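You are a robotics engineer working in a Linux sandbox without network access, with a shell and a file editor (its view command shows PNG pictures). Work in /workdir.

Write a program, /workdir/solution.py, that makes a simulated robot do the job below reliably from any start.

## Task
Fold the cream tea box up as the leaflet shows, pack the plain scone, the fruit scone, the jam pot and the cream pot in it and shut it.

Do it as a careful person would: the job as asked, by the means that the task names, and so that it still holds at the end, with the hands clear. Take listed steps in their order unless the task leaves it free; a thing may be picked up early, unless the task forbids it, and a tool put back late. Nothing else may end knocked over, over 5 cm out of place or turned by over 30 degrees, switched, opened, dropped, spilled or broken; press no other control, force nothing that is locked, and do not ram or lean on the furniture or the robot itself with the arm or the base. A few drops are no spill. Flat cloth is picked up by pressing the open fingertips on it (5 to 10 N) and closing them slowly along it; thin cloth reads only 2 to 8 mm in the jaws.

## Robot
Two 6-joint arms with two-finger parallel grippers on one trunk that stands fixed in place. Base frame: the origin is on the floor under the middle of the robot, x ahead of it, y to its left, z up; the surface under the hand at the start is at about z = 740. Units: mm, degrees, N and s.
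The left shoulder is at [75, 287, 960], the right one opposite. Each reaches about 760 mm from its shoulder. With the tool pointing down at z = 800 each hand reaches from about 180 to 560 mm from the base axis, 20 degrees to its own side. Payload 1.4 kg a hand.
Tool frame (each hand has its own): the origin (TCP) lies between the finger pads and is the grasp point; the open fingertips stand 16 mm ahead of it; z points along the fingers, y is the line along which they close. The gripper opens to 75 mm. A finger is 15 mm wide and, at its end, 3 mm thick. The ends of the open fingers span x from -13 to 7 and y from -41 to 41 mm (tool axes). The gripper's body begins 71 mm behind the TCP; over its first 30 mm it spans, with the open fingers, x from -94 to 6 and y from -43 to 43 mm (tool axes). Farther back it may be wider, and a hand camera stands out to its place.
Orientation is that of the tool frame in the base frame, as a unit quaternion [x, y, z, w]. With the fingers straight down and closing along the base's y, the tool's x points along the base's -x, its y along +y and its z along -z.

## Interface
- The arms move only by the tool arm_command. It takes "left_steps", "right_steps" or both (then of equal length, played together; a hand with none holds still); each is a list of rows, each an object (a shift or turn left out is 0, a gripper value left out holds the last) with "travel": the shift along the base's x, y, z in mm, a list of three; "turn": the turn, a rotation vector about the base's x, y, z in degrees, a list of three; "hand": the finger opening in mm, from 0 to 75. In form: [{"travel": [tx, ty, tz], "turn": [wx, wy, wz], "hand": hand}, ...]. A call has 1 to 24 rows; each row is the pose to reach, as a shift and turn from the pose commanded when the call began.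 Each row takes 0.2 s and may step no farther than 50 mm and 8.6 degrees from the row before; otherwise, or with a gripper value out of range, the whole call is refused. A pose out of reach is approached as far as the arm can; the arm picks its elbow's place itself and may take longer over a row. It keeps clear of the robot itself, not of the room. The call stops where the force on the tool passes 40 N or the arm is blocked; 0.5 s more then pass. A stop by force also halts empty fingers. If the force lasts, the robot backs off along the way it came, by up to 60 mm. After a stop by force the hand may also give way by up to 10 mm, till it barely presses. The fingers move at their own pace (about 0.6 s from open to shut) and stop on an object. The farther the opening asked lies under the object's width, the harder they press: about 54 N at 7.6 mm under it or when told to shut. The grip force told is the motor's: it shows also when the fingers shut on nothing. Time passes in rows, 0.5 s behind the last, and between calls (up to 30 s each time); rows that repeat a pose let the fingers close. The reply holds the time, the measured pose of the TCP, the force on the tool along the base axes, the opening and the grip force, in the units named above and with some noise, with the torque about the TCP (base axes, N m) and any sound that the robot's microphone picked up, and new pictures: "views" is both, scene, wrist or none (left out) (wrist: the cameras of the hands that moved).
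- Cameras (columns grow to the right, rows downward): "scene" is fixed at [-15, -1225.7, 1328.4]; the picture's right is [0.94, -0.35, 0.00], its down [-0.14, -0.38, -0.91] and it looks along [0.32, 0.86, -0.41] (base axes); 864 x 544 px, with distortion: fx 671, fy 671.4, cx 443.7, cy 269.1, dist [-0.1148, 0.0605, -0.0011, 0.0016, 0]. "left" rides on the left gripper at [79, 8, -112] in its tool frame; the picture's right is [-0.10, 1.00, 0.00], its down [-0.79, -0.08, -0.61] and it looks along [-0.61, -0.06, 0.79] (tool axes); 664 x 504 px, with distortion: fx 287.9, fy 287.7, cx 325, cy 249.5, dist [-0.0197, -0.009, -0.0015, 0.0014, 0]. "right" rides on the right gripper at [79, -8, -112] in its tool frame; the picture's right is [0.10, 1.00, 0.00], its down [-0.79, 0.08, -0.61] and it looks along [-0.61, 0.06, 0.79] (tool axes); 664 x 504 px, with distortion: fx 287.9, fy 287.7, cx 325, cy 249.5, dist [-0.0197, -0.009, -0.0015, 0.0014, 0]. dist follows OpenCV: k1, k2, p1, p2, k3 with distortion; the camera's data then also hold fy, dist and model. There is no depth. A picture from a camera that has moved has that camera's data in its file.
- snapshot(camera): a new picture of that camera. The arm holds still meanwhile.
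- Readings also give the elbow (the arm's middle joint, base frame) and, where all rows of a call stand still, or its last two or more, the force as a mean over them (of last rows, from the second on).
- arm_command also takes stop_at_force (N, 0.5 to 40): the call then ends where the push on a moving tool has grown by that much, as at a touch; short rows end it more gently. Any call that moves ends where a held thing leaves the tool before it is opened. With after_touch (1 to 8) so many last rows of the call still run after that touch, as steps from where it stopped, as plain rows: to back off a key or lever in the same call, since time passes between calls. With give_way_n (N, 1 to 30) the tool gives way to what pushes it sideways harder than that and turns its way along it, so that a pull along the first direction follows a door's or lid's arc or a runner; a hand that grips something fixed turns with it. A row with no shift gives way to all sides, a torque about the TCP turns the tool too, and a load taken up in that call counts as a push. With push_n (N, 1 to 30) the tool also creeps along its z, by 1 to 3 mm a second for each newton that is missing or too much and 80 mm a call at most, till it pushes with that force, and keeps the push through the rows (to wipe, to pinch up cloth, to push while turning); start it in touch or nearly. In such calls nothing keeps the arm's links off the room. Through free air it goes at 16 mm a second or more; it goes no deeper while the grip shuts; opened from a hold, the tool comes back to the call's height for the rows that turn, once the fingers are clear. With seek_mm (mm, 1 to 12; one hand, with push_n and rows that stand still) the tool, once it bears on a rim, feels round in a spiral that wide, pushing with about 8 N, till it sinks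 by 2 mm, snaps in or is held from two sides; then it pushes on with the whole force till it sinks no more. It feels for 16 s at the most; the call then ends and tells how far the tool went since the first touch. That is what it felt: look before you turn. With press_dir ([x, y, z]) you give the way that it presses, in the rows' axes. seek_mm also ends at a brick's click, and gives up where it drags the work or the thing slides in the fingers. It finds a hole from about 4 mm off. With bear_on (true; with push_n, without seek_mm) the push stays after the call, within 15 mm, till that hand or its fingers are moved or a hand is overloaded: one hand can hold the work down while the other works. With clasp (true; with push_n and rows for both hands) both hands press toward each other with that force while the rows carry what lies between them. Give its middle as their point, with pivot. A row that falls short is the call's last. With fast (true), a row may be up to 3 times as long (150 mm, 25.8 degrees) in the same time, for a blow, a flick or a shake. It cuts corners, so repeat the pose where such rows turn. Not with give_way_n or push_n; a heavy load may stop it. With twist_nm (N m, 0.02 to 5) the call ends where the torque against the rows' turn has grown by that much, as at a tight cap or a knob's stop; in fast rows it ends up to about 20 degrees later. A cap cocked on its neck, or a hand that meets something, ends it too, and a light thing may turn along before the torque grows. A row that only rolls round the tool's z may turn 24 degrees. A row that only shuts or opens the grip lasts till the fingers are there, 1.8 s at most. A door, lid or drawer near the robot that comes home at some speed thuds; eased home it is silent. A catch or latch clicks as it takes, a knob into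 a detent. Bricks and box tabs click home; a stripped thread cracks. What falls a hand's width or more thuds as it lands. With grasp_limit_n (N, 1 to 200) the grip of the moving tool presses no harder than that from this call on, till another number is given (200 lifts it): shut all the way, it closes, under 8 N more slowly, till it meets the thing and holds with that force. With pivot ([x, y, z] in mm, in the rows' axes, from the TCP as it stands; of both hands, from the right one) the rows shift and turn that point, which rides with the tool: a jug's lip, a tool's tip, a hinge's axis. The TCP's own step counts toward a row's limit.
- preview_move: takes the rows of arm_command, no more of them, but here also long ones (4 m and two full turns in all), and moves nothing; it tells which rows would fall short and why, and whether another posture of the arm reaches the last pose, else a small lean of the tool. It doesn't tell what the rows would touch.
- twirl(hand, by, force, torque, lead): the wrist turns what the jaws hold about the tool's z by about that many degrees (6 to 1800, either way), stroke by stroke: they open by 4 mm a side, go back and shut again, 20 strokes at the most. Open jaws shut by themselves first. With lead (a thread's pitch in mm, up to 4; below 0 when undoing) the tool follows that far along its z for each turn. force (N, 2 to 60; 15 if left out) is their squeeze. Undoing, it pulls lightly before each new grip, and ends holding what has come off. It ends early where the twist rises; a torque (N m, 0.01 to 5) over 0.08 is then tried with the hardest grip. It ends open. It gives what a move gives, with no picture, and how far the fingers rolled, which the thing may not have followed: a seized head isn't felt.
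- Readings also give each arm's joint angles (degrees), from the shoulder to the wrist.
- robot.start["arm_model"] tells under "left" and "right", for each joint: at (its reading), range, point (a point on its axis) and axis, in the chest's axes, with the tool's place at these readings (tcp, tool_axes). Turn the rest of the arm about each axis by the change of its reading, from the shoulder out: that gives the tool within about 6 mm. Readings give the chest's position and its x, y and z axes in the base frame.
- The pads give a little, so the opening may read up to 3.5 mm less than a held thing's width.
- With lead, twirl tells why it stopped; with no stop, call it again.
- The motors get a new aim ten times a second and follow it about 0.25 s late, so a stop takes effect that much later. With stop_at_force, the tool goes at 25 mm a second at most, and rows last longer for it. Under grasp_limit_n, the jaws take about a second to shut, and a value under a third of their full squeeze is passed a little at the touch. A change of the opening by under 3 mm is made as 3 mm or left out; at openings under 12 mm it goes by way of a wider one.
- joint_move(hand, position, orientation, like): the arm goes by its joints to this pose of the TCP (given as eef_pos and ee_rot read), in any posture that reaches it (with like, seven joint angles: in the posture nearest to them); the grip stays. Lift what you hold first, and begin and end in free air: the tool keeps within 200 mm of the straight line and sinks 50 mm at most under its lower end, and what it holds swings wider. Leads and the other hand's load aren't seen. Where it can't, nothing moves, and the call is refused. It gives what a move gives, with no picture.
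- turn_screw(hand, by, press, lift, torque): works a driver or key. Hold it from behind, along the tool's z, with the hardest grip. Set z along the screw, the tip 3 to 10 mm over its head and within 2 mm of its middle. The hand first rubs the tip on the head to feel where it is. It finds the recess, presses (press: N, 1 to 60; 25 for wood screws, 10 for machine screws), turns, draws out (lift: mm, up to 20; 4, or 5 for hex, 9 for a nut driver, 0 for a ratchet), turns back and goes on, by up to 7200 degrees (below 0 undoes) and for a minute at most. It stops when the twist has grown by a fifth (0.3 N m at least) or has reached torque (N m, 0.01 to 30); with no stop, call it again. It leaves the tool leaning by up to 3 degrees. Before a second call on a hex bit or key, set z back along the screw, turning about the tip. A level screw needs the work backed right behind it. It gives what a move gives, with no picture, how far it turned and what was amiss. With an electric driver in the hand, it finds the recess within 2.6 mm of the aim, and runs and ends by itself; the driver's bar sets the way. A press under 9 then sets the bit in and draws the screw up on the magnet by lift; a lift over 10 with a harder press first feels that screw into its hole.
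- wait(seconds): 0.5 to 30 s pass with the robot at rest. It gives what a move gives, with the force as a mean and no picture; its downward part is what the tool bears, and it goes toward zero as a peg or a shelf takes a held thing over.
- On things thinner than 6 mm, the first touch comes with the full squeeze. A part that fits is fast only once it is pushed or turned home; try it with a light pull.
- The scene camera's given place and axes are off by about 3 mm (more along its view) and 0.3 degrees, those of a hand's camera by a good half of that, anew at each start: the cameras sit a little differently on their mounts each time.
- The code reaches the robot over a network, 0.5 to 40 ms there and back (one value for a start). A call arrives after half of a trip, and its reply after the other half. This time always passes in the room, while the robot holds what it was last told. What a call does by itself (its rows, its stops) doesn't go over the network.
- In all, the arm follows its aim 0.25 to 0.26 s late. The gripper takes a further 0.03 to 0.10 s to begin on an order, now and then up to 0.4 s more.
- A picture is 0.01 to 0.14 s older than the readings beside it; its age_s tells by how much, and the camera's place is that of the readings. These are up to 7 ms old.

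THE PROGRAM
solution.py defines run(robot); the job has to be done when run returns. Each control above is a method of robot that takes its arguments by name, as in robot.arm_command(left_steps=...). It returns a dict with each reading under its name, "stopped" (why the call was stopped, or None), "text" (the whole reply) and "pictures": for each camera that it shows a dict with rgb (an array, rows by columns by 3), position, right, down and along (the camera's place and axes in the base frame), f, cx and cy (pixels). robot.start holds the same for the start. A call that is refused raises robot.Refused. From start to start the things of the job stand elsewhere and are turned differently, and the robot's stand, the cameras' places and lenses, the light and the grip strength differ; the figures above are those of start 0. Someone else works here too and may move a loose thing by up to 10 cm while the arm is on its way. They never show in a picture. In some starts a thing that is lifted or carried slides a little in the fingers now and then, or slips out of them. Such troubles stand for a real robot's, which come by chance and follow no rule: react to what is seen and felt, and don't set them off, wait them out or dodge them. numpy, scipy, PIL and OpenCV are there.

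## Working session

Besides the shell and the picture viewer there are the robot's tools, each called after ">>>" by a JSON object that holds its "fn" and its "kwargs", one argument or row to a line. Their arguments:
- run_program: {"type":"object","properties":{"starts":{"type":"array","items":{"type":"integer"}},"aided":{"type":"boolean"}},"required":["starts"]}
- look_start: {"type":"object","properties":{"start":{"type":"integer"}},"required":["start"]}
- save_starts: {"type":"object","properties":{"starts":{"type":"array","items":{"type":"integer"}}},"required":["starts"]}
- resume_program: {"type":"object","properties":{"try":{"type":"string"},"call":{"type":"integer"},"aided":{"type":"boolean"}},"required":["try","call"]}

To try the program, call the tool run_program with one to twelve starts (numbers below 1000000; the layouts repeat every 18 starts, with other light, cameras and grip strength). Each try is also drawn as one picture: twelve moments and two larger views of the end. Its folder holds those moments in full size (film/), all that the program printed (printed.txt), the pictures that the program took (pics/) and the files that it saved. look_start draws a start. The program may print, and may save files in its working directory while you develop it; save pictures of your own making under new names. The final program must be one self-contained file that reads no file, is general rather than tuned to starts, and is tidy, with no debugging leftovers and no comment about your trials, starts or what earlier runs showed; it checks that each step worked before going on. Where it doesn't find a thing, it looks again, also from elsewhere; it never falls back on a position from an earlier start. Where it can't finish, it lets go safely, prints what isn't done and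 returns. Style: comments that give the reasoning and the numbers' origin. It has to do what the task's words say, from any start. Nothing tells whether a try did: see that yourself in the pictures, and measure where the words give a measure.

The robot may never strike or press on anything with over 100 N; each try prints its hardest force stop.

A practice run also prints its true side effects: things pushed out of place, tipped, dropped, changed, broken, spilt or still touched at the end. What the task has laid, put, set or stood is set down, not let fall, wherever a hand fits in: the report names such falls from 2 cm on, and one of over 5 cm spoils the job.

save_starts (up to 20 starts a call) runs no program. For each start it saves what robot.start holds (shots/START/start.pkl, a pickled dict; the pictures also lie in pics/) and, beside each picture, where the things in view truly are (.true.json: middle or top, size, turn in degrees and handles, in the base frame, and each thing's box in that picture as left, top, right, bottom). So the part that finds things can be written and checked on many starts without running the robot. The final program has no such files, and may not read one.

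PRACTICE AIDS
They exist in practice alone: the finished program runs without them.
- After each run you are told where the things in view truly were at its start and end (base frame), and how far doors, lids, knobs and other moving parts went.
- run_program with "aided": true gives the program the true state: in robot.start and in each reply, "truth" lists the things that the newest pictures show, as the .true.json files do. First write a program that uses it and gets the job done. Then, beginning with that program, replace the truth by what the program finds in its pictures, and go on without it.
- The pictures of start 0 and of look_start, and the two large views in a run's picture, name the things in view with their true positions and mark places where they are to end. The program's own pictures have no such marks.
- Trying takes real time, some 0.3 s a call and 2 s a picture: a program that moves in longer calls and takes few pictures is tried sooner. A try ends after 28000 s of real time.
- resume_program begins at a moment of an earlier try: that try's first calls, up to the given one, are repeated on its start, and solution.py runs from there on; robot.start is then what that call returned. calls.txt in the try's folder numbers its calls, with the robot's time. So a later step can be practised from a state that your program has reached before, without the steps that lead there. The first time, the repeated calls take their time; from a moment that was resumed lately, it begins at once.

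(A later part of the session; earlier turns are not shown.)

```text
truly, at the end (base frame, mm): cream tea box middle [379.0, 10.0, 741.0], turned -180.0 degrees; plain scone middle [474.0, 262.0, 760.0], turned 147.0 degrees; cream tea box inside top [379.0, 9.0, 743.0], turned -180.0 degrees; fruit scone middle [550.0, 213.0, 760.0], turned -173.0 degrees; jam pot middle [330.0, -477.0, 760.0], turned -113.0 degrees; cream pot middle [413.0, -512.0, 759.0], turned -113.0 degrees; cream tea box lid middle [379.0, -200.0, 779.0], turned to -1.3 degrees (shut 90.0, open 0.0); cream tea box lid flap middle [379.0, -297.0, 808.0], turned to 0.1 degrees (shut 90.0, open 0.0); cream tea box right lid wing middle [283.0, -203.0, 780.0], turned to 1.2 degrees (shut 90.0, open 0.0); cream tea box wall top middle [379.0, 97.0, 785.0], turned to 88.8 degrees (shut 90.0, open 0.0); cream tea box right side middle [295.0, 10.0, 763.0], turned to 89.4 degrees (shut 90.0, open 0.0); cream tea box right front ear middle [322.0, 96.0, 763.0], turned to 89.5 degrees (shut 90.0, open 0.0); cream tea box inner wall middle [379.0, 93.0, 763.0], turned to 90.3 degrees (shut 90.0, open 0.0); cream tea box front wall middle [379.0, 100.0, 763.0], turned to 89.3 degrees (shut 90.0, open 0.0); cream tea box right back ear middle [319.0, -76.0, 763.0], turned to 88.4 degrees (shut 90.0, open 0.0); cream tea box left lid wing middle [475.0, -203.0, 780.0], turned to 1.1 degrees (shut 90.0, open 0.0)
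truly, parts that move: cream tea box right front ear turns from 90 (shut) to 0 (open) degrees: -0 at the start, -28.7 to 141 on the way, 89.5 at the end; cream tea box inner wall turns from 90 (shut) to 0 (open) degrees: 0 at the start, 0 to 108.5 on the way, 90.3 at the end; cream tea box wall top turns from 90 (shut) to 0 (open) degrees: -0 at the start, -0.2 to 97.5 on the way, 88.8 at the end; cream tea box right back ear turns from 90 (shut) to 0 (open) degrees: 0 at the start, -28.7 to 150.3 on the way, 88.4 at the end; cream tea box front wall turns from 90 (shut) to 0 (open) degrees: -0 at the start, -0 to 90.4 on the way, 89.3 at the end; cream tea box right lid wing turns from 90 (shut) to 0 (open) degrees: 0 at the start, 0 to 4 on the way, 1.2 at the end; cream tea box right side turns from 90 (shut) to 0 (open) degrees: 0 at the start, -0.1 to 146.7 on the way, 89.4 at the end; cream tea box back wall turns from 90 (shut) to 0 (open) degrees: -0 at the start, -1.7 to 50.7 on the way, 18.1 at the end
raise the back wall: no way for the arms
raise the back wall: no way for the arms
raise the back wall: no way for the arms
raise the back wall: no way for the arms
raise the back wall: could not raise the back wall
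raise the back wall: no way for the arms
raise the back wall: no way for the arms
raise the back wall: no way for the arms
raise the back wall: no way for the arms
raise the back wall: no way for the arms
raise the back wall: could not raise the back wall
Not done: raise the back wall, fold the wings, fold the flap, pack the food, shut the lid

start 276: the program ran to its end; ended at 831 s after 478 calls; force stops 0; side effects: none; picture: runs/137_start276/film.png
truly, at the start (base frame, mm): cream tea box middle [392.0, 103.0, 741.0], turned 156.0 degrees; plain scone middle [343.0, 360.0, 760.0], turned -109.0 degrees; cream tea box inside top [391.0, 101.0, 743.0], turned 156.0 degrees; fruit scone middle [372.0, 445.0, 760.0], turned -69.0 degrees; jam pot middle [427.0, -396.0, 760.0], turned -71.0 degrees; cream pot middle [512.0, -366.0, 759.0], turned -71.0 degrees; preserves tray middle [469.0, -381.0, 745.0], turned -71.0 degrees; cream tea box right side middle [295.0, 145.0, 741.0], turned to 0.0 degrees (shut 90.0, open 0.0); cream tea box right front ear middle [340.0, 248.0, 741.0], turned to -0.0 degrees (shut 90.0, open 0.0); cream tea box right back ear middle [251.0, 44.0, 741.0], turned to 0.0 degrees (shut 90.0, open 0.0); cream tea box front wall middle [436.0, 204.0, 741.0], turned to -0.0 degrees (shut 90.0, open 0.0); cream tea box wall top middle [446.0, 227.0, 741.0], turned to -0.0 degrees (shut 90.0, open 0.0); cream tea box back wall middle [348.0, 1.0, 741.0], turned to -0.0 degrees (shut 90.0, open 0.0); cream tea box inner wall middle [456.0, 249.0, 741.0], turned to 0.0 degrees (shut 90.0, open 0.0); cream tea box left side middle [489.0, 60.0, 741.0], turned to 0.0 degrees (shut 90.0, open 0.0); scone tray middle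 [357.0, 402.0, 745.0], turned -19.0 degrees
truly, at the end (base frame, mm): cream tea box inside top [385.0, 50.0, 743.0], turned 175.0 degrees; cream tea box lid middle [384.0, 44.0, 781.0], turned to 95.0 degrees (shut 90.0, open 0.0); cream tea box right lid wing middle [305.0, 53.0, 765.0], turned to 90.1 degrees (shut 90.0, open 0.0); cream tea box right side middle [301.0, 59.0, 763.0], turned to 89.7 degrees (shut 90.0, open 0.0); cream tea box wall top middle [392.0, 137.0, 785.0], turned to 89.0 degrees (shut 90.0, open 0.0); cream tea box inner wall middle [392.0, 133.0, 763.0], turned to 90.0 degrees (shut 90.0, open 0.0); cream tea box lid flap middle [392.0, 129.0, 761.0], turned to 84.5 degrees (shut 90.0, open 0.0); cream tea box front wall middle [393.0, 140.0, 763.0], turned to 89.3 degrees (shut 90.0, open 0.0); cream tea box right back ear middle [318.0, -29.0, 763.0], turned to 89.3 degrees (shut 90.0, open 0.0); cream tea box back wall middle [377.0, -38.0, 763.0], turned to 87.2 degrees (shut 90.0, open 0.0); cream tea box left lid wing middle [464.0, 39.0, 765.0], turned to 89.9 degrees (shut 90.0, open 0.0); cream tea box left side middle [469.0, 44.0, 763.0], turned to 89.6 degrees (shut 90.0, open 0.0); preserves tray middle [469.0, -381.0, 745.0], turned -71.0 degrees; scone tray middle [357.0, 402.0, 745.0], turned -19.0 degrees; box leaflet middle [724.0, 130.0, 873.0], turned -91.0 degrees
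truly, parts that move: cream tea box right side turns from 90 (shut) to 0 (open) degrees: 0 at the start, -0.1 to 146.7 on the way, 89.7 at the end; cream tea box right front ear turns from 90 (shut) to 0 (open) degrees: -0 at the start, -28.6 to 141.6 on the way, 89.5 at the end; cream tea box right back ear turns from 90 (shut) to 0 (open) degrees: 0 at the start, -28.5 to 148.1 on the way, 89.3 at the end; cream tea box front wall turns from 90 (shut) to 0 (open) degrees: -0 at the start, -0.1 to 90 on the way, 89.3 at the end; cream tea box wall top turns from 90 (shut) to 0 (open) degrees: -0 at the start, -0 to 97.5 on the way, 89 at the end; cream tea box back wall turns from 90 (shut) to 0 (open) degrees: -0 at the start, -1.6 to 90.7 on the way, 87.2 at the end; cream tea box inner wall turns from 90 (shut) to 0 (open) degrees: 0 at the start, 0 to 110.3 on the way, 90 at the end; cream tea box left side turns from 90 (shut) to 0 (open) degrees: 0 at the start, 0 to 147.5 on the way, 89.6 at the end
The box is folded, packed and shut.

start 277: the program ran to its end; ended at 907 s after 550 calls; force stops 0; side effects: fruit scone was let fall 5 cm into its place; picture: runs/137_start277/film.png
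truly, at the start (base frame, mm): cream tea box middle [340.0, 103.0, 741.0], turned 167.0 degrees; plain scone middle [405.0, 417.0, 760.0], turned -111.0 degrees; cream tea box inside top [340.0, 101.0, 743.0], turned 167.0 degrees; fruit scone middle [437.0, 501.0, 760.0], turned -71.0 degrees; jam pot middle [389.0, -357.0, 760.0], turned -66.0 degrees; cream pot middle [471.0, -321.0, 759.0], turned -66.0 degrees; cream tea box wall top middle [372.0, 235.0, 741.0], turned to 0.0 degrees (shut 90.0, open 0.0); cream tea box inner wall middle [378.0, 259.0, 741.0], turned to 0.0 degrees (shut 90.0, open 0.0); cream tea box front wall middle [366.0, 211.0, 741.0], turned to -0.0 degrees (shut 90.0, open 0.0); cream tea box right front ear middle [264.0, 237.0, 741.0], turned to -0.0 degrees (shut 90.0, open 0.0); cream tea box left front ear middle [469.0, 188.0, 741.0], turned to -0.0 degrees (shut 90.0, open 0.0); preserves tray middle [430.0, -339.0, 745.0], turned -66.0 degrees; cream tea box right side middle [238.0, 128.0, 741.0], turned to 0.0 degrees (shut 90.0, open 0.0); cream tea box left side middle [443.0, 78.0, 741.0], turned to 0.0 degrees (shut 90.0, open 0.0); scone tray middle [421.0, 459.0, 745.0], turned -21.0 degrees; box leaflet middle [616.0, 100.0, 873.0], turned -95.0 degrees
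truly, at the end (base frame, mm): cream tea box inside top [389.0, 46.0, 743.0], turned 175.0 degrees; cream tea box lid middle [389.0, 41.0, 781.0], turned to 95.0 degrees (shut 90.0, open 0.0); cream tea box right lid wing middle [310.0, 50.0, 765.0], turned to 89.9 degrees (shut 90.0, open 0.0); cream tea box right side middle [306.0, 55.0, 763.0], turned to 89.6 degrees (shut 90.0, open 0.0); cream tea box wall top middle [397.0, 134.0, 785.0], turned to 88.3 degrees (shut 90.0, open 0.0); cream tea box inner wall middle [397.0, 130.0, 764.0], turned to 90.7 degrees (shut 90.0, open 0.0); cream tea box lid flap middle [396.0, 125.0, 761.0], turned to 84.5 degrees (shut 90.0, open 0.0); cream tea box front wall middle [397.0, 137.0, 763.0], turned to 89.3 degrees (shut 90.0, open 0.0); cream tea box right back ear middle [323.0, -33.0, 763.0], turned to 89.3 degrees (shut 90.0, open 0.0); cream tea box back wall middle [382.0, -42.0, 763.0], turned to 87.2 degrees (shut 90.0, open 0.0); cream tea box left lid wing middle [468.0, 36.0, 765.0], turned to 90.2 degrees (shut 90.0, open 0.0); cream tea box left side middle [473.0, 41.0, 763.0], turned to 89.6 degrees (shut 90.0, open 0.0); preserves tray middle [430.0, -339.0, 745.0], turned -66.0 degrees; box leaflet middle [623.0, 95.0, 873.0], turned -94.0 degrees; scone tray middle [421.0, 459.0, 745.0], turned -21.0 degrees
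truly, parts that move: cream tea box wall top turns from 90 (shut) to 0 (open) degrees: 0 at the start, 0 to 97.6 on the way, 88.3 at the end; cream tea box inner wall turns from 90 (shut) to 0 (open) degrees: 0 at the start, 0 to 110.7 on the way, 90.7 at the end; cream tea box front wall turns from 90 (shut) to 0 (open) degrees: -0 at the start, -0.1 to 90.1 on the way, 89.3 at the end; cream tea box right front ear turns from 90 (shut) to 0 (open) degrees: -0 at the start, -28.7 to 141 on the way, 89.5 at the end; cream tea box left front ear turns from 90 (shut) to 0 (open) degrees: -0 at the start, -29.4 to 145.7 on the way, 89.5 at the end; cream tea box right side turns from 90 (shut) to 0 (open) degrees: 0 at the start, 0 to 146.8 on the way, 89.6 at the end; cream tea box left side turns from 90 (shut) to 0 (open) degrees: 0 at the start, 0 to 146.9 on the way, 89.6 at the end; cream tea box lid turns from 90 (shut) to 0 (open) degrees: 0 at the start, -3.4 to 95 on the way, 95 at the end
pack the fruit scone: stopped in row 17 (left hand): the held thing left the tool; the commanded pose is now the measured one
The box is folded, packed and shut.

start 278: the program ran to its end; ended at 853 s after 500 calls; force stops 0; side effects: none; picture: runs/137_start278/film.png
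truly, at the start (base frame, mm): cream tea box middle [409.0, -40.0, 741.0], turned 176.0 degrees; plain scone middle [533.0, 341.0, 760.0], turned 171.0 degrees; cream tea box inside top [409.0, -42.0, 743.0], turned 176.0 degrees; fruit scone middle [622.0, 327.0, 760.0], turned -149.0 degrees; jam pot middle [615.0, -461.0, 760.0], turned 111.0 degrees; cream pot middle [531.0, -493.0, 759.0], turned 111.0 degrees; cream tea box right lid wing middle [299.0, -253.0, 741.0], turned to 0.0 degrees (shut 90.0, open 0.0); cream tea box lid middle [395.0, -256.0, 741.0], turned to -0.0 degrees (shut 90.0, open 0.0); cream tea box right back ear middle [297.0, -143.0, 741.0], turned to 0.0 degrees (shut 90.0, open 0.0); cream tea box back wall middle [402.0, -151.0, 741.0], turned to -0.0 degrees (shut 90.0, open 0.0); cream tea box left lid wing middle [491.0, -265.0, 741.0], turned to 0.0 degrees (shut 90.0, open 0.0); cream tea box lid flap middle [389.0, -357.0, 741.0], turned to 0.0 degrees (shut 90.0, open 0.0); cream tea box left back ear middle [507.0, -157.0, 741.0], turned to 0.0 degrees (shut 90.0, open 0.0); cream tea box right side middle [304.0, -34.0, 741.0], turned to -0.0 degrees (shut 90.0, open 0.0); cream tea box left side middle [515.0, -47.0, 741.0], turned to 0.0 degrees (shut 90.0, open 0.0); cream tea box front wall middle [417.0, 70.0, 741.0], turned to -0.0 degrees (shut 90.0, open 0.0)
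truly, at the end (base frame, mm): cream tea box inside top [391.0, 35.0, 743.0], turned 177.0 degrees; cream tea box lid middle [390.0, 29.0, 781.0], turned to 95.0 degrees (shut 90.0, open 0.0); cream tea box right lid wing middle [311.0, 36.0, 765.0], turned to 89.9 degrees (shut 90.0, open 0.0); cream tea box right side middle [307.0, 41.0, 763.0], turned to 89.6 degrees (shut 90.0, open 0.0); cream tea box wall top middle [396.0, 122.0, 785.0], turned to 88.3 degrees (shut 90.0, open 0.0); cream tea box inner wall middle [396.0, 118.0, 764.0], turned to 90.7 degrees (shut 90.0, open 0.0); cream tea box lid flap middle [395.0, 114.0, 761.0], turned to 84.5 degrees (shut 90.0, open 0.0); cream tea box front wall middle [396.0, 126.0, 763.0], turned to 89.3 degrees (shut 90.0, open 0.0); cream tea box right back ear middle [326.0, -46.0, 763.0], turned to 89.3 degrees (shut 90.0, open 0.0); cream tea box back wall middle [385.0, -54.0, 763.0], turned to 87.2 degrees (shut 90.0, open 0.0); cream tea box left lid wing middle [470.0, 27.0, 765.0], turned to 89.9 degrees (shut 90.0, open 0.0); cream tea box left side middle [475.0, 31.0, 763.0], turned to 89.6 degrees (shut 90.0, open 0.0); scone tray middle [578.0, 334.0, 745.0], turned -99.0 degrees; preserves tray middle [573.0, -477.0, 745.0], turned 111.0 degrees; box leaflet middle [764.0, -14.0, 873.0], turned -88.0 degrees
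truly, parts that move: cream tea box right lid wing turns from 90 (shut) to 0 (open) degrees: 0 at the start, 0 to 151.4 on the way, 89.9 at the end; cream tea box lid turns from 90 (shut) to 0 (open) degrees: -0 at the start, -1.4 to 95.1 on the way, 95 at the end; cream tea box right back ear turns from 90 (shut) to 0 (open) degrees: 0 at the start, -30 to 147.3 on the way, 89.3 at the end; cream tea box back wall turns from 90 (shut) to 0 (open) degrees: -0 at the start, -0.3 to 90.8 on the way, 87.2 at the end; cream tea box left lid wing turns from 90 (shut) to 0 (open) degrees: 0 at the start, 0 to 151.7 on the way, 89.9 at the end; cream tea box lid flap turns from 90 (shut) to 0 (open) degrees: 0 at the start, -4 to 121 on the way, 84.5 at the end; cream tea box left back ear turns from 90 (shut) to 0 (open) degrees: 0 at the start, -27.9 to 159.6 on the way, 89.3 at the end; cream tea box right side turns from 90 (shut) to 0 (open) degrees: -0 at the start, -1.2 to 147 on the way, 89.6 at the end
The box is folded, packed and shut.

start 279: the program ran to its end; ended at 858 s after 495 calls; force stops 0; side effects: none; picture: runs/137_start279/film.png
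truly, at the start (base frame, mm): cream tea box middle [409.0, 116.0, 741.0], turned 175.0 degrees; plain scone middle [465.0, 470.0, 760.0], turned 155.0 degrees; cream tea box inside top [409.0, 114.0, 743.0], turned 175.0 degrees; fruit scone middle [546.0, 432.0, 760.0], turned -165.0 degrees; jam pot middle [369.0, -310.0, 760.0], turned -121.0 degrees; cream pot middle [446.0, -356.0, 759.0], turned -121.0 degrees; cream tea box right lid wing middle [294.0, -94.0, 741.0], turned to 0.0 degrees (shut 90.0, open 0.0); cream tea box right front ear middle [314.0, 237.0, 741.0], turned to -0.0 degrees (shut 90.0, open 0.0); cream tea box lid middle [390.0, -100.0, 741.0], turned to 0.0 degrees (shut 90.0, open 0.0); cream tea box front wall middle [419.0, 226.0, 741.0], turned to -0.0 degrees (shut 90.0, open 0.0); cream tea box wall top middle [421.0, 251.0, 741.0], turned to 0.0 degrees (shut 90.0, open 0.0); cream tea box inner wall middle [423.0, 275.0, 741.0], turned to 0.0 degrees (shut 90.0, open 0.0); cream tea box right back ear middle [294.0, 15.0, 741.0], turned to 0.0 degrees (shut 90.0, open 0.0); cream tea box back wall middle [399.0, 5.0, 741.0], turned to -0.0 degrees (shut 90.0, open 0.0); cream tea box lid flap middle [381.0, -201.0, 741.0], turned to 0.0 degrees (shut 90.0, open 0.0); cream tea box right side middle [304.0, 125.0, 741.0], turned to 0.0 degrees (shut 90.0, open 0.0)
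truly, at the end (base frame, mm): cream tea box inside top [388.0, 40.0, 743.0], turned 176.0 degrees; cream tea box right side middle [304.0, 47.0, 763.0], turned to 89.6 degrees (shut 90.0, open 0.0); cream tea box wall top middle [394.0, 127.0, 785.0], turned to 88.4 degrees (shut 90.0, open 0.0); cream tea box right lid wing middle [308.0, 42.0, 765.0], turned to 90.2 degrees (shut 90.0, open 0.0); cream tea box lid middle [387.0, 34.0, 781.0], turned to 95.0 degrees (shut 90.0, open 0.0); cream tea box inner wall middle [394.0, 123.0, 764.0], turned to 90.6 degrees (shut 90.0, open 0.0); cream tea box front wall middle [394.0, 130.0, 763.0], turned to 89.3 degrees (shut 90.0, open 0.0); cream tea box right back ear middle [322.0, -40.0, 763.0], turned to 89.3 degrees (shut 90.0, open 0.0); cream tea box lid flap middle [393.0, 119.0, 761.0], turned to 84.5 degrees (shut 90.0, open 0.0); cream tea box back wall middle [381.0, -49.0, 763.0], turned to 87.2 degrees (shut 90.0, open 0.0); cream tea box left side middle [472.0, 35.0, 763.0], turned to 89.6 degrees (shut 90.0, open 0.0); preserves tray middle [407.0, -333.0, 745.0], turned -121.0 degrees
truly, parts that move: cream tea box right lid wing turns from 90 (shut) to 0 (open) degrees: 0 at the start, 0 to 151.8 on the way, 90.2 at the end; cream tea box right front ear turns from 90 (shut) to 0 (open) degrees: -0 at the start, -28.1 to 140.1 on the way, 89.5 at the end; cream tea box lid turns from 90 (shut) to 0 (open) degrees: 0 at the start, -2.8 to 95 on the way, 95 at the end; cream tea box front wall turns from 90 (shut) to 0 (open) degrees: -0 at the start, -0.1 to 90.6 on the way, 89.3 at the end; cream tea box wall top turns from 90 (shut) to 0 (open) degrees: 0 at the start, 0 to 97.5 on the way,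 88.4 at the end; cream tea box inner wall turns from 90 (shut) to 0 (open) degrees: 0 at the start, 0 to 108.6 on the way, 90.6 at the end; cream tea box right back ear turns from 90 (shut) to 0 (open) degrees: 0 at the start, -28 to 151 on the way, 89.3 at the end; cream tea box back wall turns from 90 (shut) to 0 (open) degrees: -0 at the start, -0 to 90.8 on the way, 87.2 at the end
The box is folded, packed and shut.
```

```bash
cd /workdir && ls runs | tail -15 && cat runs/137_start274/printed.txt | head -60 && tail -40 runs/137_start274/calls.txt | cut -c1-260
```

```text
136_start265
136_start266
136_start267
136_start268
136_start269
137_start270
137_start271
137_start272
137_start273
137_start274
137_start275
137_start276
137_start277
137_start278
137_start279
raise the back wall: no way for the arms
raise the back wall: no way for the arms
raise the back wall: no way for the arms
raise the back wall: no way for the arms
raise the back wall: could not raise the back wall
raise the back wall: no way for the arms
raise the back wall: no way for the arms
raise the back wall: no way for the arms
raise the back wall: no way for the arms
raise the back wall: no way for the arms
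raise the back wall: could not raise the back wall
Not done: raise the back wall, fold the wings, fold the flap, pack the food, shut the lid
356 541.3 s arm_command
357 542.5 s arm_command
358 544.2 s arm_command
359 544.2 s preview_move
360 545.7 s arm_command
361 545.7 s snapshot
362 545.8 s snapshot
363 548.9 s preview_move
364 548.9 s preview_move
365 549.0 s preview_move
366 550.1 s arm_command
367 551.2 s arm_command
368 552.9 s arm_command
369 553.0 s preview_move
370 554.5 s arm_command
371 554.5 s snapshot
372 554.5 s snapshot
373 557.4 s preview_move
374 557.5 s preview_move
375 557.5 s preview_move
376 558.6 s arm_command
377 559.7 s arm_command
378 561.5 s arm_command
379 561.5 s preview_move
380 563.0 s arm_command
381 563.0 s snapshot
382 563.0 s snapshot
383 565.6 s preview_move
384 565.6 s preview_move
385 565.6 s preview_move
386 566.8 s arm_command
387 567.9 s arm_command
388 569.6 s arm_command
389 569.6 s preview_move
390 571.2 s arm_command
391 571.2 s snapshot
392 571.2 s snapshot
393 576.3 s arm_command
394 577.4 s arm_command
395 579.1 s arm_command
```

```bash
cd /workdir && cat src/a_core.py
```

```text
"""Fold the cream tea box from its flat blank, pack the scones and the pots, and shut it.

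The arms' readings lie millimetres and degrees from the truth, so the blank serves as a gauge: a model of its
panels is fitted to the pictures of both hand cameras, and each fit gives the box's pose, the creases' angles and
the arms' own faults. The soft joints serve as springs: to push with some force, a hand is sent beyond its
place by as much as the joints give. The sizes of card and food were measured in the pictures, and the forces
with the arms. Units are mm, degrees, N and s.
"""
import collections
import contextlib
import itertools
import math
import re

import cv2
import numpy as np
from scipy.optimize import least_squares
from scipy.spatial.transform import Rotation

TABLE = 740.0                       # height of the table top
CARD = 2.7                          # thickness of the card
X, Y, Z = np.eye(3)
DOWN = np.diag([-1.0, 1.0, -1.0])   # fingers straight down, closing along y
TIP = np.array([0.0, 0.0, 16.0])    # the fingertips in the tool frame
HANDS = ('left', 'right')
SIGN = {'left': 1, 'right': -1}     # the side of the base's y that a hand lives on
OTHER = {'left': 'right', 'right': 'left'}


class Trouble(Exception):
    """A step did not work."""


def vec(*v):
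    return np.array(v, float)


def unit(v):
    return v / np.linalg.norm(v)


def cos_sin(degrees):
    return math.cos(math.radians(degrees)), math.sin(math.radians(degrees))


def turn(axis, degrees):
    """Rotation matrix about a unit axis."""
    (c, s), (x, y, z) = cos_sin(degrees), axis
    k = np.array([[0, -z, y], [z, 0, -x], [-y, x, 0]])
    return np.eye(3) + s * k + (1 - c) * k @ k


def from_rotvec(degrees):
    return Rotation.from_rotvec(degrees, degrees=True).as_matrix()


def to_rotvec(R):
    return Rotation.from_matrix(R).as_rotvec(degrees=True)


def orthonormal(M):
    u, _, v = np.linalg.svd(M)
    return u @ v


class Pose:
    """Place p and axes R of a tool or a frame; for a tool also the opening w (None: keep it)."""

    def __init__(self, p, R, w=None):
        self.p, self.R, self.w = np.array(p, float), R, w

    def at(self, point):
        return self.p + np.asarray(point, float) @ self.R.T

    def local(self, point):
        return (np.asarray(point, float) - self.p) @ self.R

    def shifted(self, by):
        return Pose(self.p + by, self.R, self.w)

    def seen_from(self, frame):
        return Pose(frame.local(self.p), frame.R.T @ self.R, self.w)

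    def placed_in(self, frame):
        return Pose(frame.at(self.p), frame.R @ self.R, self.w)

    def opened(self, w):
        return Pose(self.p, self.R, w)

    def tool(self, place, R, point=TIP, w=None):
        """The tool pose that puts a point of the tool at a place; place and R are given in this frame."""
        R = self.R @ R
        return Pose(self.at(place) - R @ point, R, w)

    @property
    def yaw(self):
        return math.degrees(math.atan2(self.R[1, 0], self.R[0, 0]))


# ---------------------------------------------------------------- arms

class Arm:
    """One arm: its chain, its latest readings and how far these lie from the truth."""

    JOINTS = [0, 1, 3, 4, 5, 6]     # the third of the seven readings belongs to no joint
    # Give of the joints in degrees per N m, from the lag under load: servo plus the flex that no reading shows.
    FLEX = vec(0.05, 0.05, 0.17, 1.1, 0.5, 0.5)
    GIVE = np.degrees(1 / vec(200, 350, 250, 15, 15, 9)) + FLEX
    # The faults that part the readings from the truth: joint offsets (6, degrees), sag under the arm's own weight
    # (4, degrees per N m), shifts of the shoulder and of the tool (3 + 3, mm), and the camera's shift and turn on
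    # its mount (3 mm + 3 degrees). Each has a usual value and a spread.
    USUAL = np.r_[np.zeros(6), FLEX[1:5], np.zeros(12)]
    SPREAD = np.r_[1, 1, 1.5, 1.5, 1.5, 4, 0.05, 0.1, 0.4, 0.4, [5] * 3, [1.5] * 3, [2] * 3, [0.2] * 3]

    def __init__(self, start, hand):
        model, chest = start['arm_model'][hand], vec(*start['chest position'])
        self.hand = hand
        self.home = np.array(model['at'], float)[self.JOINTS]
        self.range = np.array(model['range'], float)[self.JOINTS]
        self.points = np.array(model['point'], float)[self.JOINTS] + chest
        self.axes = np.array([unit(a) for a in np.array(model['axis'], float)[self.JOINTS]])
        self.tool = Pose(chest + model['tcp'], orthonormal(np.array(model['tool_axes'], float).T))
        self.fault = self.USUAL
        self.read(start)
        self.command = self.reading

    def read(self, reply):
        h = self.hand
        self.reading = Pose(reply[h + '_eef_pos'], Rotation.from_quat(reply[h + '_ee_rot']).as_matrix())
        self.q = np.array(reply[h + '_joint angles'], float)[self.JOINTS]
        self.force = np.array(reply[h + '_contact_force'], float)
        self.width = reply[h + '_width']

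    def chain(self, q):
        """The tool's pose and each joint's point and axis at the joint angles q."""
        R, t, points, axes = np.eye(3), np.zeros(3), [], []
        for point, axis, angle in zip(self.points, self.axes, q - self.home):
            points.append(R @ point + t)
            axes.append(R @ axis)
            r = turn(axis, angle)
            t, R = t + R @ (point - r @ point), R @ r
        return Pose(R @ self.tool.p + t, R @ self.tool.R), np.array(points), np.array(axes)

    def solve(self, pose, q=None):
        """Joint angles for a pose, and the degrees left to the nearest joint end (below 0: out of reach)."""
        q = self.home if q is None else q
        for _ in range(40):
            now, points, axes = self.chain(q)
            miss = np.r_[pose.p - now.p, 200 * np.radians(to_rotvec(pose.R @ now.R.T))]
            if np.abs(miss).max() < 0.1:
                return q, min((q - self.range[:, 0]).min(), (self.range[:, 1] - q).min())
            J = np.r_[np.cross(axes, now.p - points).T, 200 * axes.T]
            step = np.degrees(np.linalg.solve(J.T @ J + 25 * np.eye(6), J.T @ miss))
            q = q + step * min(1, 20 / np.abs(step).max())
        return q, -np.linalg.norm(miss)

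    def stretch(self, pose):
        """The distance from shoulder to wrist at a pose, by the arm's model: 516 mm when the elbow is straight."""
        # The last two axes meet at this point of the tool, 74 mm from the wrist's first axis in the arm's plane.
        cross = pose.at((-44, 0, -166)) - self.points[0]
        out = unit(cross * (1, 1, 0))
        wrist = cross - 74 * unit(out * (out @ pose.R[:, 2]) + Z * pose.R[2, 2])
        return np.linalg.norm(wrist - 20 * out - 41 * Z)

    def effects(self, q):
        """6 x 16 matrix: how the first 16 faults shift (mm) and turn (degrees) the tool at the angles q."""
        pose, points, axes = self.chain(q)
        # Rough masses (kg) and centres of the links give the weight's torque on each joint.
        links = [(1, 1.2, (points[1] + points[2]) / 2), (2, 1.0, (points[2] + points[3]) / 2),
                 (3, 0.4, points[3]), (4, 0.4, points[4]), (5, 0.7, pose.at((-44, 0, -90)))]
        torque = [sum(m * np.cross(c - points[j], -9.81e-3 * Z) @ axes[j] for k, m, c in links if k >= j)
                  for j in range(1, 5)]
        J = np.r_[np.radians(np.cross(axes, pose.p - points)).T, axes.T]
        return np.c_[J, J[:, 1:5] * torque, np.eye(6, 3), np.eye(6, 3) @ pose.R]

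    def camera_effects(self, camera):
        """How all the faults shift and turn the hand's camera, which is now read to be at that place."""
        effects = self.effects(self.q)
        effects[:3] += np.radians(np.cross(effects[3:].T, camera - self.reading.p)).T
        return np.c_[effects, np.kron(np.eye(2), self.reading.R)]

    def corrected(self, pose, q, way=1):
        """The true pose for a read one (way 1), or the reading for a true one (way -1)."""
        e = way * self.effects(q) @ self.fault[:16]
        return Pose(pose.p + e[:3], from_rotvec(e[3:]) @ pose.R, pose.w)

    @property
    def pose(self):
        return self.corrected(self.reading, self.q)

    @property
    def aim(self):
        return self.corrected(self.command, self.q).opened(None)

    def as_read(self, pose):
        return self.corrected(pose, self.solve(pose, self.q)[0], -1)

    def pushing(self, pose, force, point=TIP):
        """The pose to command so that the soft arm stands at `pose` while `point` pushes with `force`."""
        q = self.solve(pose, self.q)[0]
        now, points, axes = self.chain(q)
        bent = self.chain(q + self.GIVE * (np.cross(axes, now.at(point) - points) @ force) / 1000)[0]
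        return Pose(pose.p + bent.p - now.p, bent.R @ now.R.T @ pose.R, pose.w)


class Body:
    """Moves both arms through true poses."""

    SAFE = TABLE + 68               # fingertips at this height clear the open tray and all the food

    def __init__(self, robot):
        self.robot = robot
        self.arms = {h: Arm(robot.start, h) for h in HANDS}
        self.clicks = 0

    def note(self, reply):
        for arm in self.arms.values():
            arm.read(reply)
        self.clicks += ' '.join(re.findall(r'heard:.*', reply['text'])).count('click')
        return reply

    def rows(self, hand, poses):
        now = self.arms[hand].command
        return [dict(travel=(p.p - now.p).tolist(), turn=to_rotvec(p.R @ now.R.T).tolist(),
                     **({} if p.w is None else {'hand': float(p.w)})) for p in poses]

    def paths(self, goals):
        """Goals (a pose or a list for each hand) as lists of equal length, in terms of the readings."""
        goals = {h: g if isinstance(g, list) else [g] for h, g in goals.items()}
        n = max(map(len, goals.values()))
        paths = {h: [self.arms[h].as_read(p) for p in g] for h, g in goals.items()}
        # Should a nearly straight arm sag through, it could not be led back.
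        if any(self.arms[h].stretch(pose) > 513 for h in paths for pose in paths[h]):
            raise Trouble('an arm does not reach so far')
        return {h: p + p[-1:] * (n - len(p)) for h, p in paths.items()}

    def move(self, goals, step=12, twist=4, rest=0, carrying=False, **options):
        """Straight lines through the goals at `step` mm and `twist` degrees a row, then `rest` rows still."""
        poses = {h: p + p[-1:] * rest for h, p in self.cut(self.paths(goals), step, twist).items()}
        idle = {h: arm.reading for h, arm in self.arms.items() if h not in goals}
        while any(poses.values()):
            part = {h: p[:24] for h, p in poses.items()}
            reply = self.note(self.robot.arm_command(**{h + '_steps': self.rows(h, p) for h, p in part.items()},
                                                     **options))
            stopped, short = reply['stopped'], [h for h in part if h + ' hand out of reach' in reply['text']]
            aims = {h: part[h][-1] if h in part else arm.command for h, arm in self.arms.items()}
            for h, arm in self.arms.items():
                # A call that was cut short leaves the command where the hand has got to, a stop that of both hands.
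                # An idle hand that was pressing has eased back since, unless it was the cause.
                stood = idle[h] if h in idle and f'({h} hand)' not in (stopped or '') else arm.reading
                arm.command = stood if stopped or h in short else aims[h]
            if stopped and 'left the tool' in stopped and not carrying:
                # Card that touched both fingers for a moment counts as a held thing; the move goes on.
                row = int(re.search(r'stopped in row (\d+)', reply['text']).group(1))
                left = len(next(iter(poses.values()))) - row + 1
                poses = self.cut({h: poses[h][-left:] if h in poses else [aims[h].opened(None)] * left for h in HANDS},
                                 step, twist)
            elif stopped or short:
                raise Trouble(stopped or f'the {short[0]} hand could not get there')
            else:
                poses = {h: p[24:] for h, p in poses.items()}

    def cut(self, paths, step, twist):
        """The paths, from the present commands on, cut into rows."""
        last = {h: self.arms[h].command for h in paths}
        poses = {h: [] for h in paths}
        for goal in (dict(zip(paths, g)) for g in zip(*paths.values())):
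            spin = {h: to_rotvec(goal[h].R @ last[h].R.T) for h in goal}
            n = math.ceil(max(max(np.linalg.norm(goal[h].p - last[h].p) / step, np.linalg.norm(spin[h]) / twist, 0.1)
                              for h in goal) - 1e-6)
            for h in goal:
                poses[h] += [Pose(last[h].p + (goal[h].p - last[h].p) * i / n,
                                  from_rotvec(spin[h] * i / n) @ last[h].R, goal[h].w) for i in range(1, n + 1)]
            last = goal
        return poses

    def possible(self, goals):
        try:
            paths = self.paths(goals)
        except Trouble:
            return False
        reply = self.robot.preview_move(**{h + '_steps': self.rows(h, p) for h, p in paths.items()})
        return 'fall short' not in reply['text']

    @staticmethod
    def raised(pose, height=SAFE):
        return pose.shifted(Z * max(0, height - pose.at(TIP)[2]))

    def aloft(self, hand, pose, height):
        """The pose raised to a height, and leant toward the shoulder as far as it takes to stay within reach."""
        arm, pose = self.arms[hand], self.raised(pose, height)
        axis = unit(np.cross(Z, arm.points[0] - pose.p))
        leant = (Pose(pose.p, turn(axis, lean) @ pose.R, pose.w) for lean in (0, 8, 16, 24))
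        return next((p for p in leant if arm.stretch(arm.as_read(p)) < 511), pose)

    def routes(self, goals, heights):
        """Ways from here to the goals: up, across and down; first straight, then with the hands ever more apart."""
        for apart in (None, 0, 60, 130):
            way = {}
            for h, goal in goals.items():
                now, goal = self.arms[h].aim, goal[0] if isinstance(goal, list) else goal
                a, b = (self.aloft(h, p, heights.get(h, self.SAFE)) for p in (now, goal))
                # The wrist cannot roll through half a turn from DOWN, so a wide roll goes by way of the middle.
                rolls = [Pose(p.p, p.R @ DOWN).yaw for p in (a, b)]
                half = (turn(Z, sum(rolls) / 2) @ DOWN if abs(rolls[0] - rolls[1]) > 100 else
                        from_rotvec(to_rotvec(b.R @ a.R.T) / 2) @ a.R)
                across = [Pose((a.p + b.p) / 2, half, goal.w)]
                if apart is not None:
                    # Between x = 300 and 390 a hand is clear of the trunk and well within reach.
                    across = [p.shifted(vec(np.clip(p.p[0], 300, 390) - p.p[0], SIGN[h] * apart, 0))
                              for p in [a] + across + [b]]
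                way[h] = [a] + across + [b, goal]
            yield way

    def route(self, goals, heights):
        """A way that the arms can go, or None. A list's later poses are not gone to, but have to be in reach."""
        later = {h: g[1:] if isinstance(g, list) else [] for h, g in goals.items()}
        for way in self.routes(goals, heights):
            if self.possible({h: way[h] + later[h] for h in way}):
                return way
        return None

    def travel(self, goals, **heights):
        """Go through free air to the goals, with each hand's fingertips at least at its height."""
        way = self.route(goals, heights)
        if not way:
            raise Trouble('no way for the arms')
        self.move(way, step=45, twist=8.3, rest=1)
        self.settle(goals)

    def settle(self, hands):
        """In free air a hand rests within 4 mm of its command; if not, the command was lost track of."""
        lost = {h: arm.aim for h, arm in self.arms.items()
                if h in hands and np.linalg.norm(arm.command.p - arm.reading.p) > 6}
        if lost:
            self.wait(0.5)
            lost = {h: p for h, p in lost.items() if np.linalg.norm(self.arms[h].pose.p - p.p) > 5}
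            for h in lost:
                self.arms[h].command = self.arms[h].reading
            if lost:
                self.move(lost)

    def grip(self, hand, width, limit=200):
        self.note(self.robot.arm_command(**{hand + '_steps': [{'hand': width}] * 2}, grasp_limit_n=limit))
        return self.arms[hand].width

    def wait(self, seconds):
        self.note(self.robot.wait(seconds=seconds))
```

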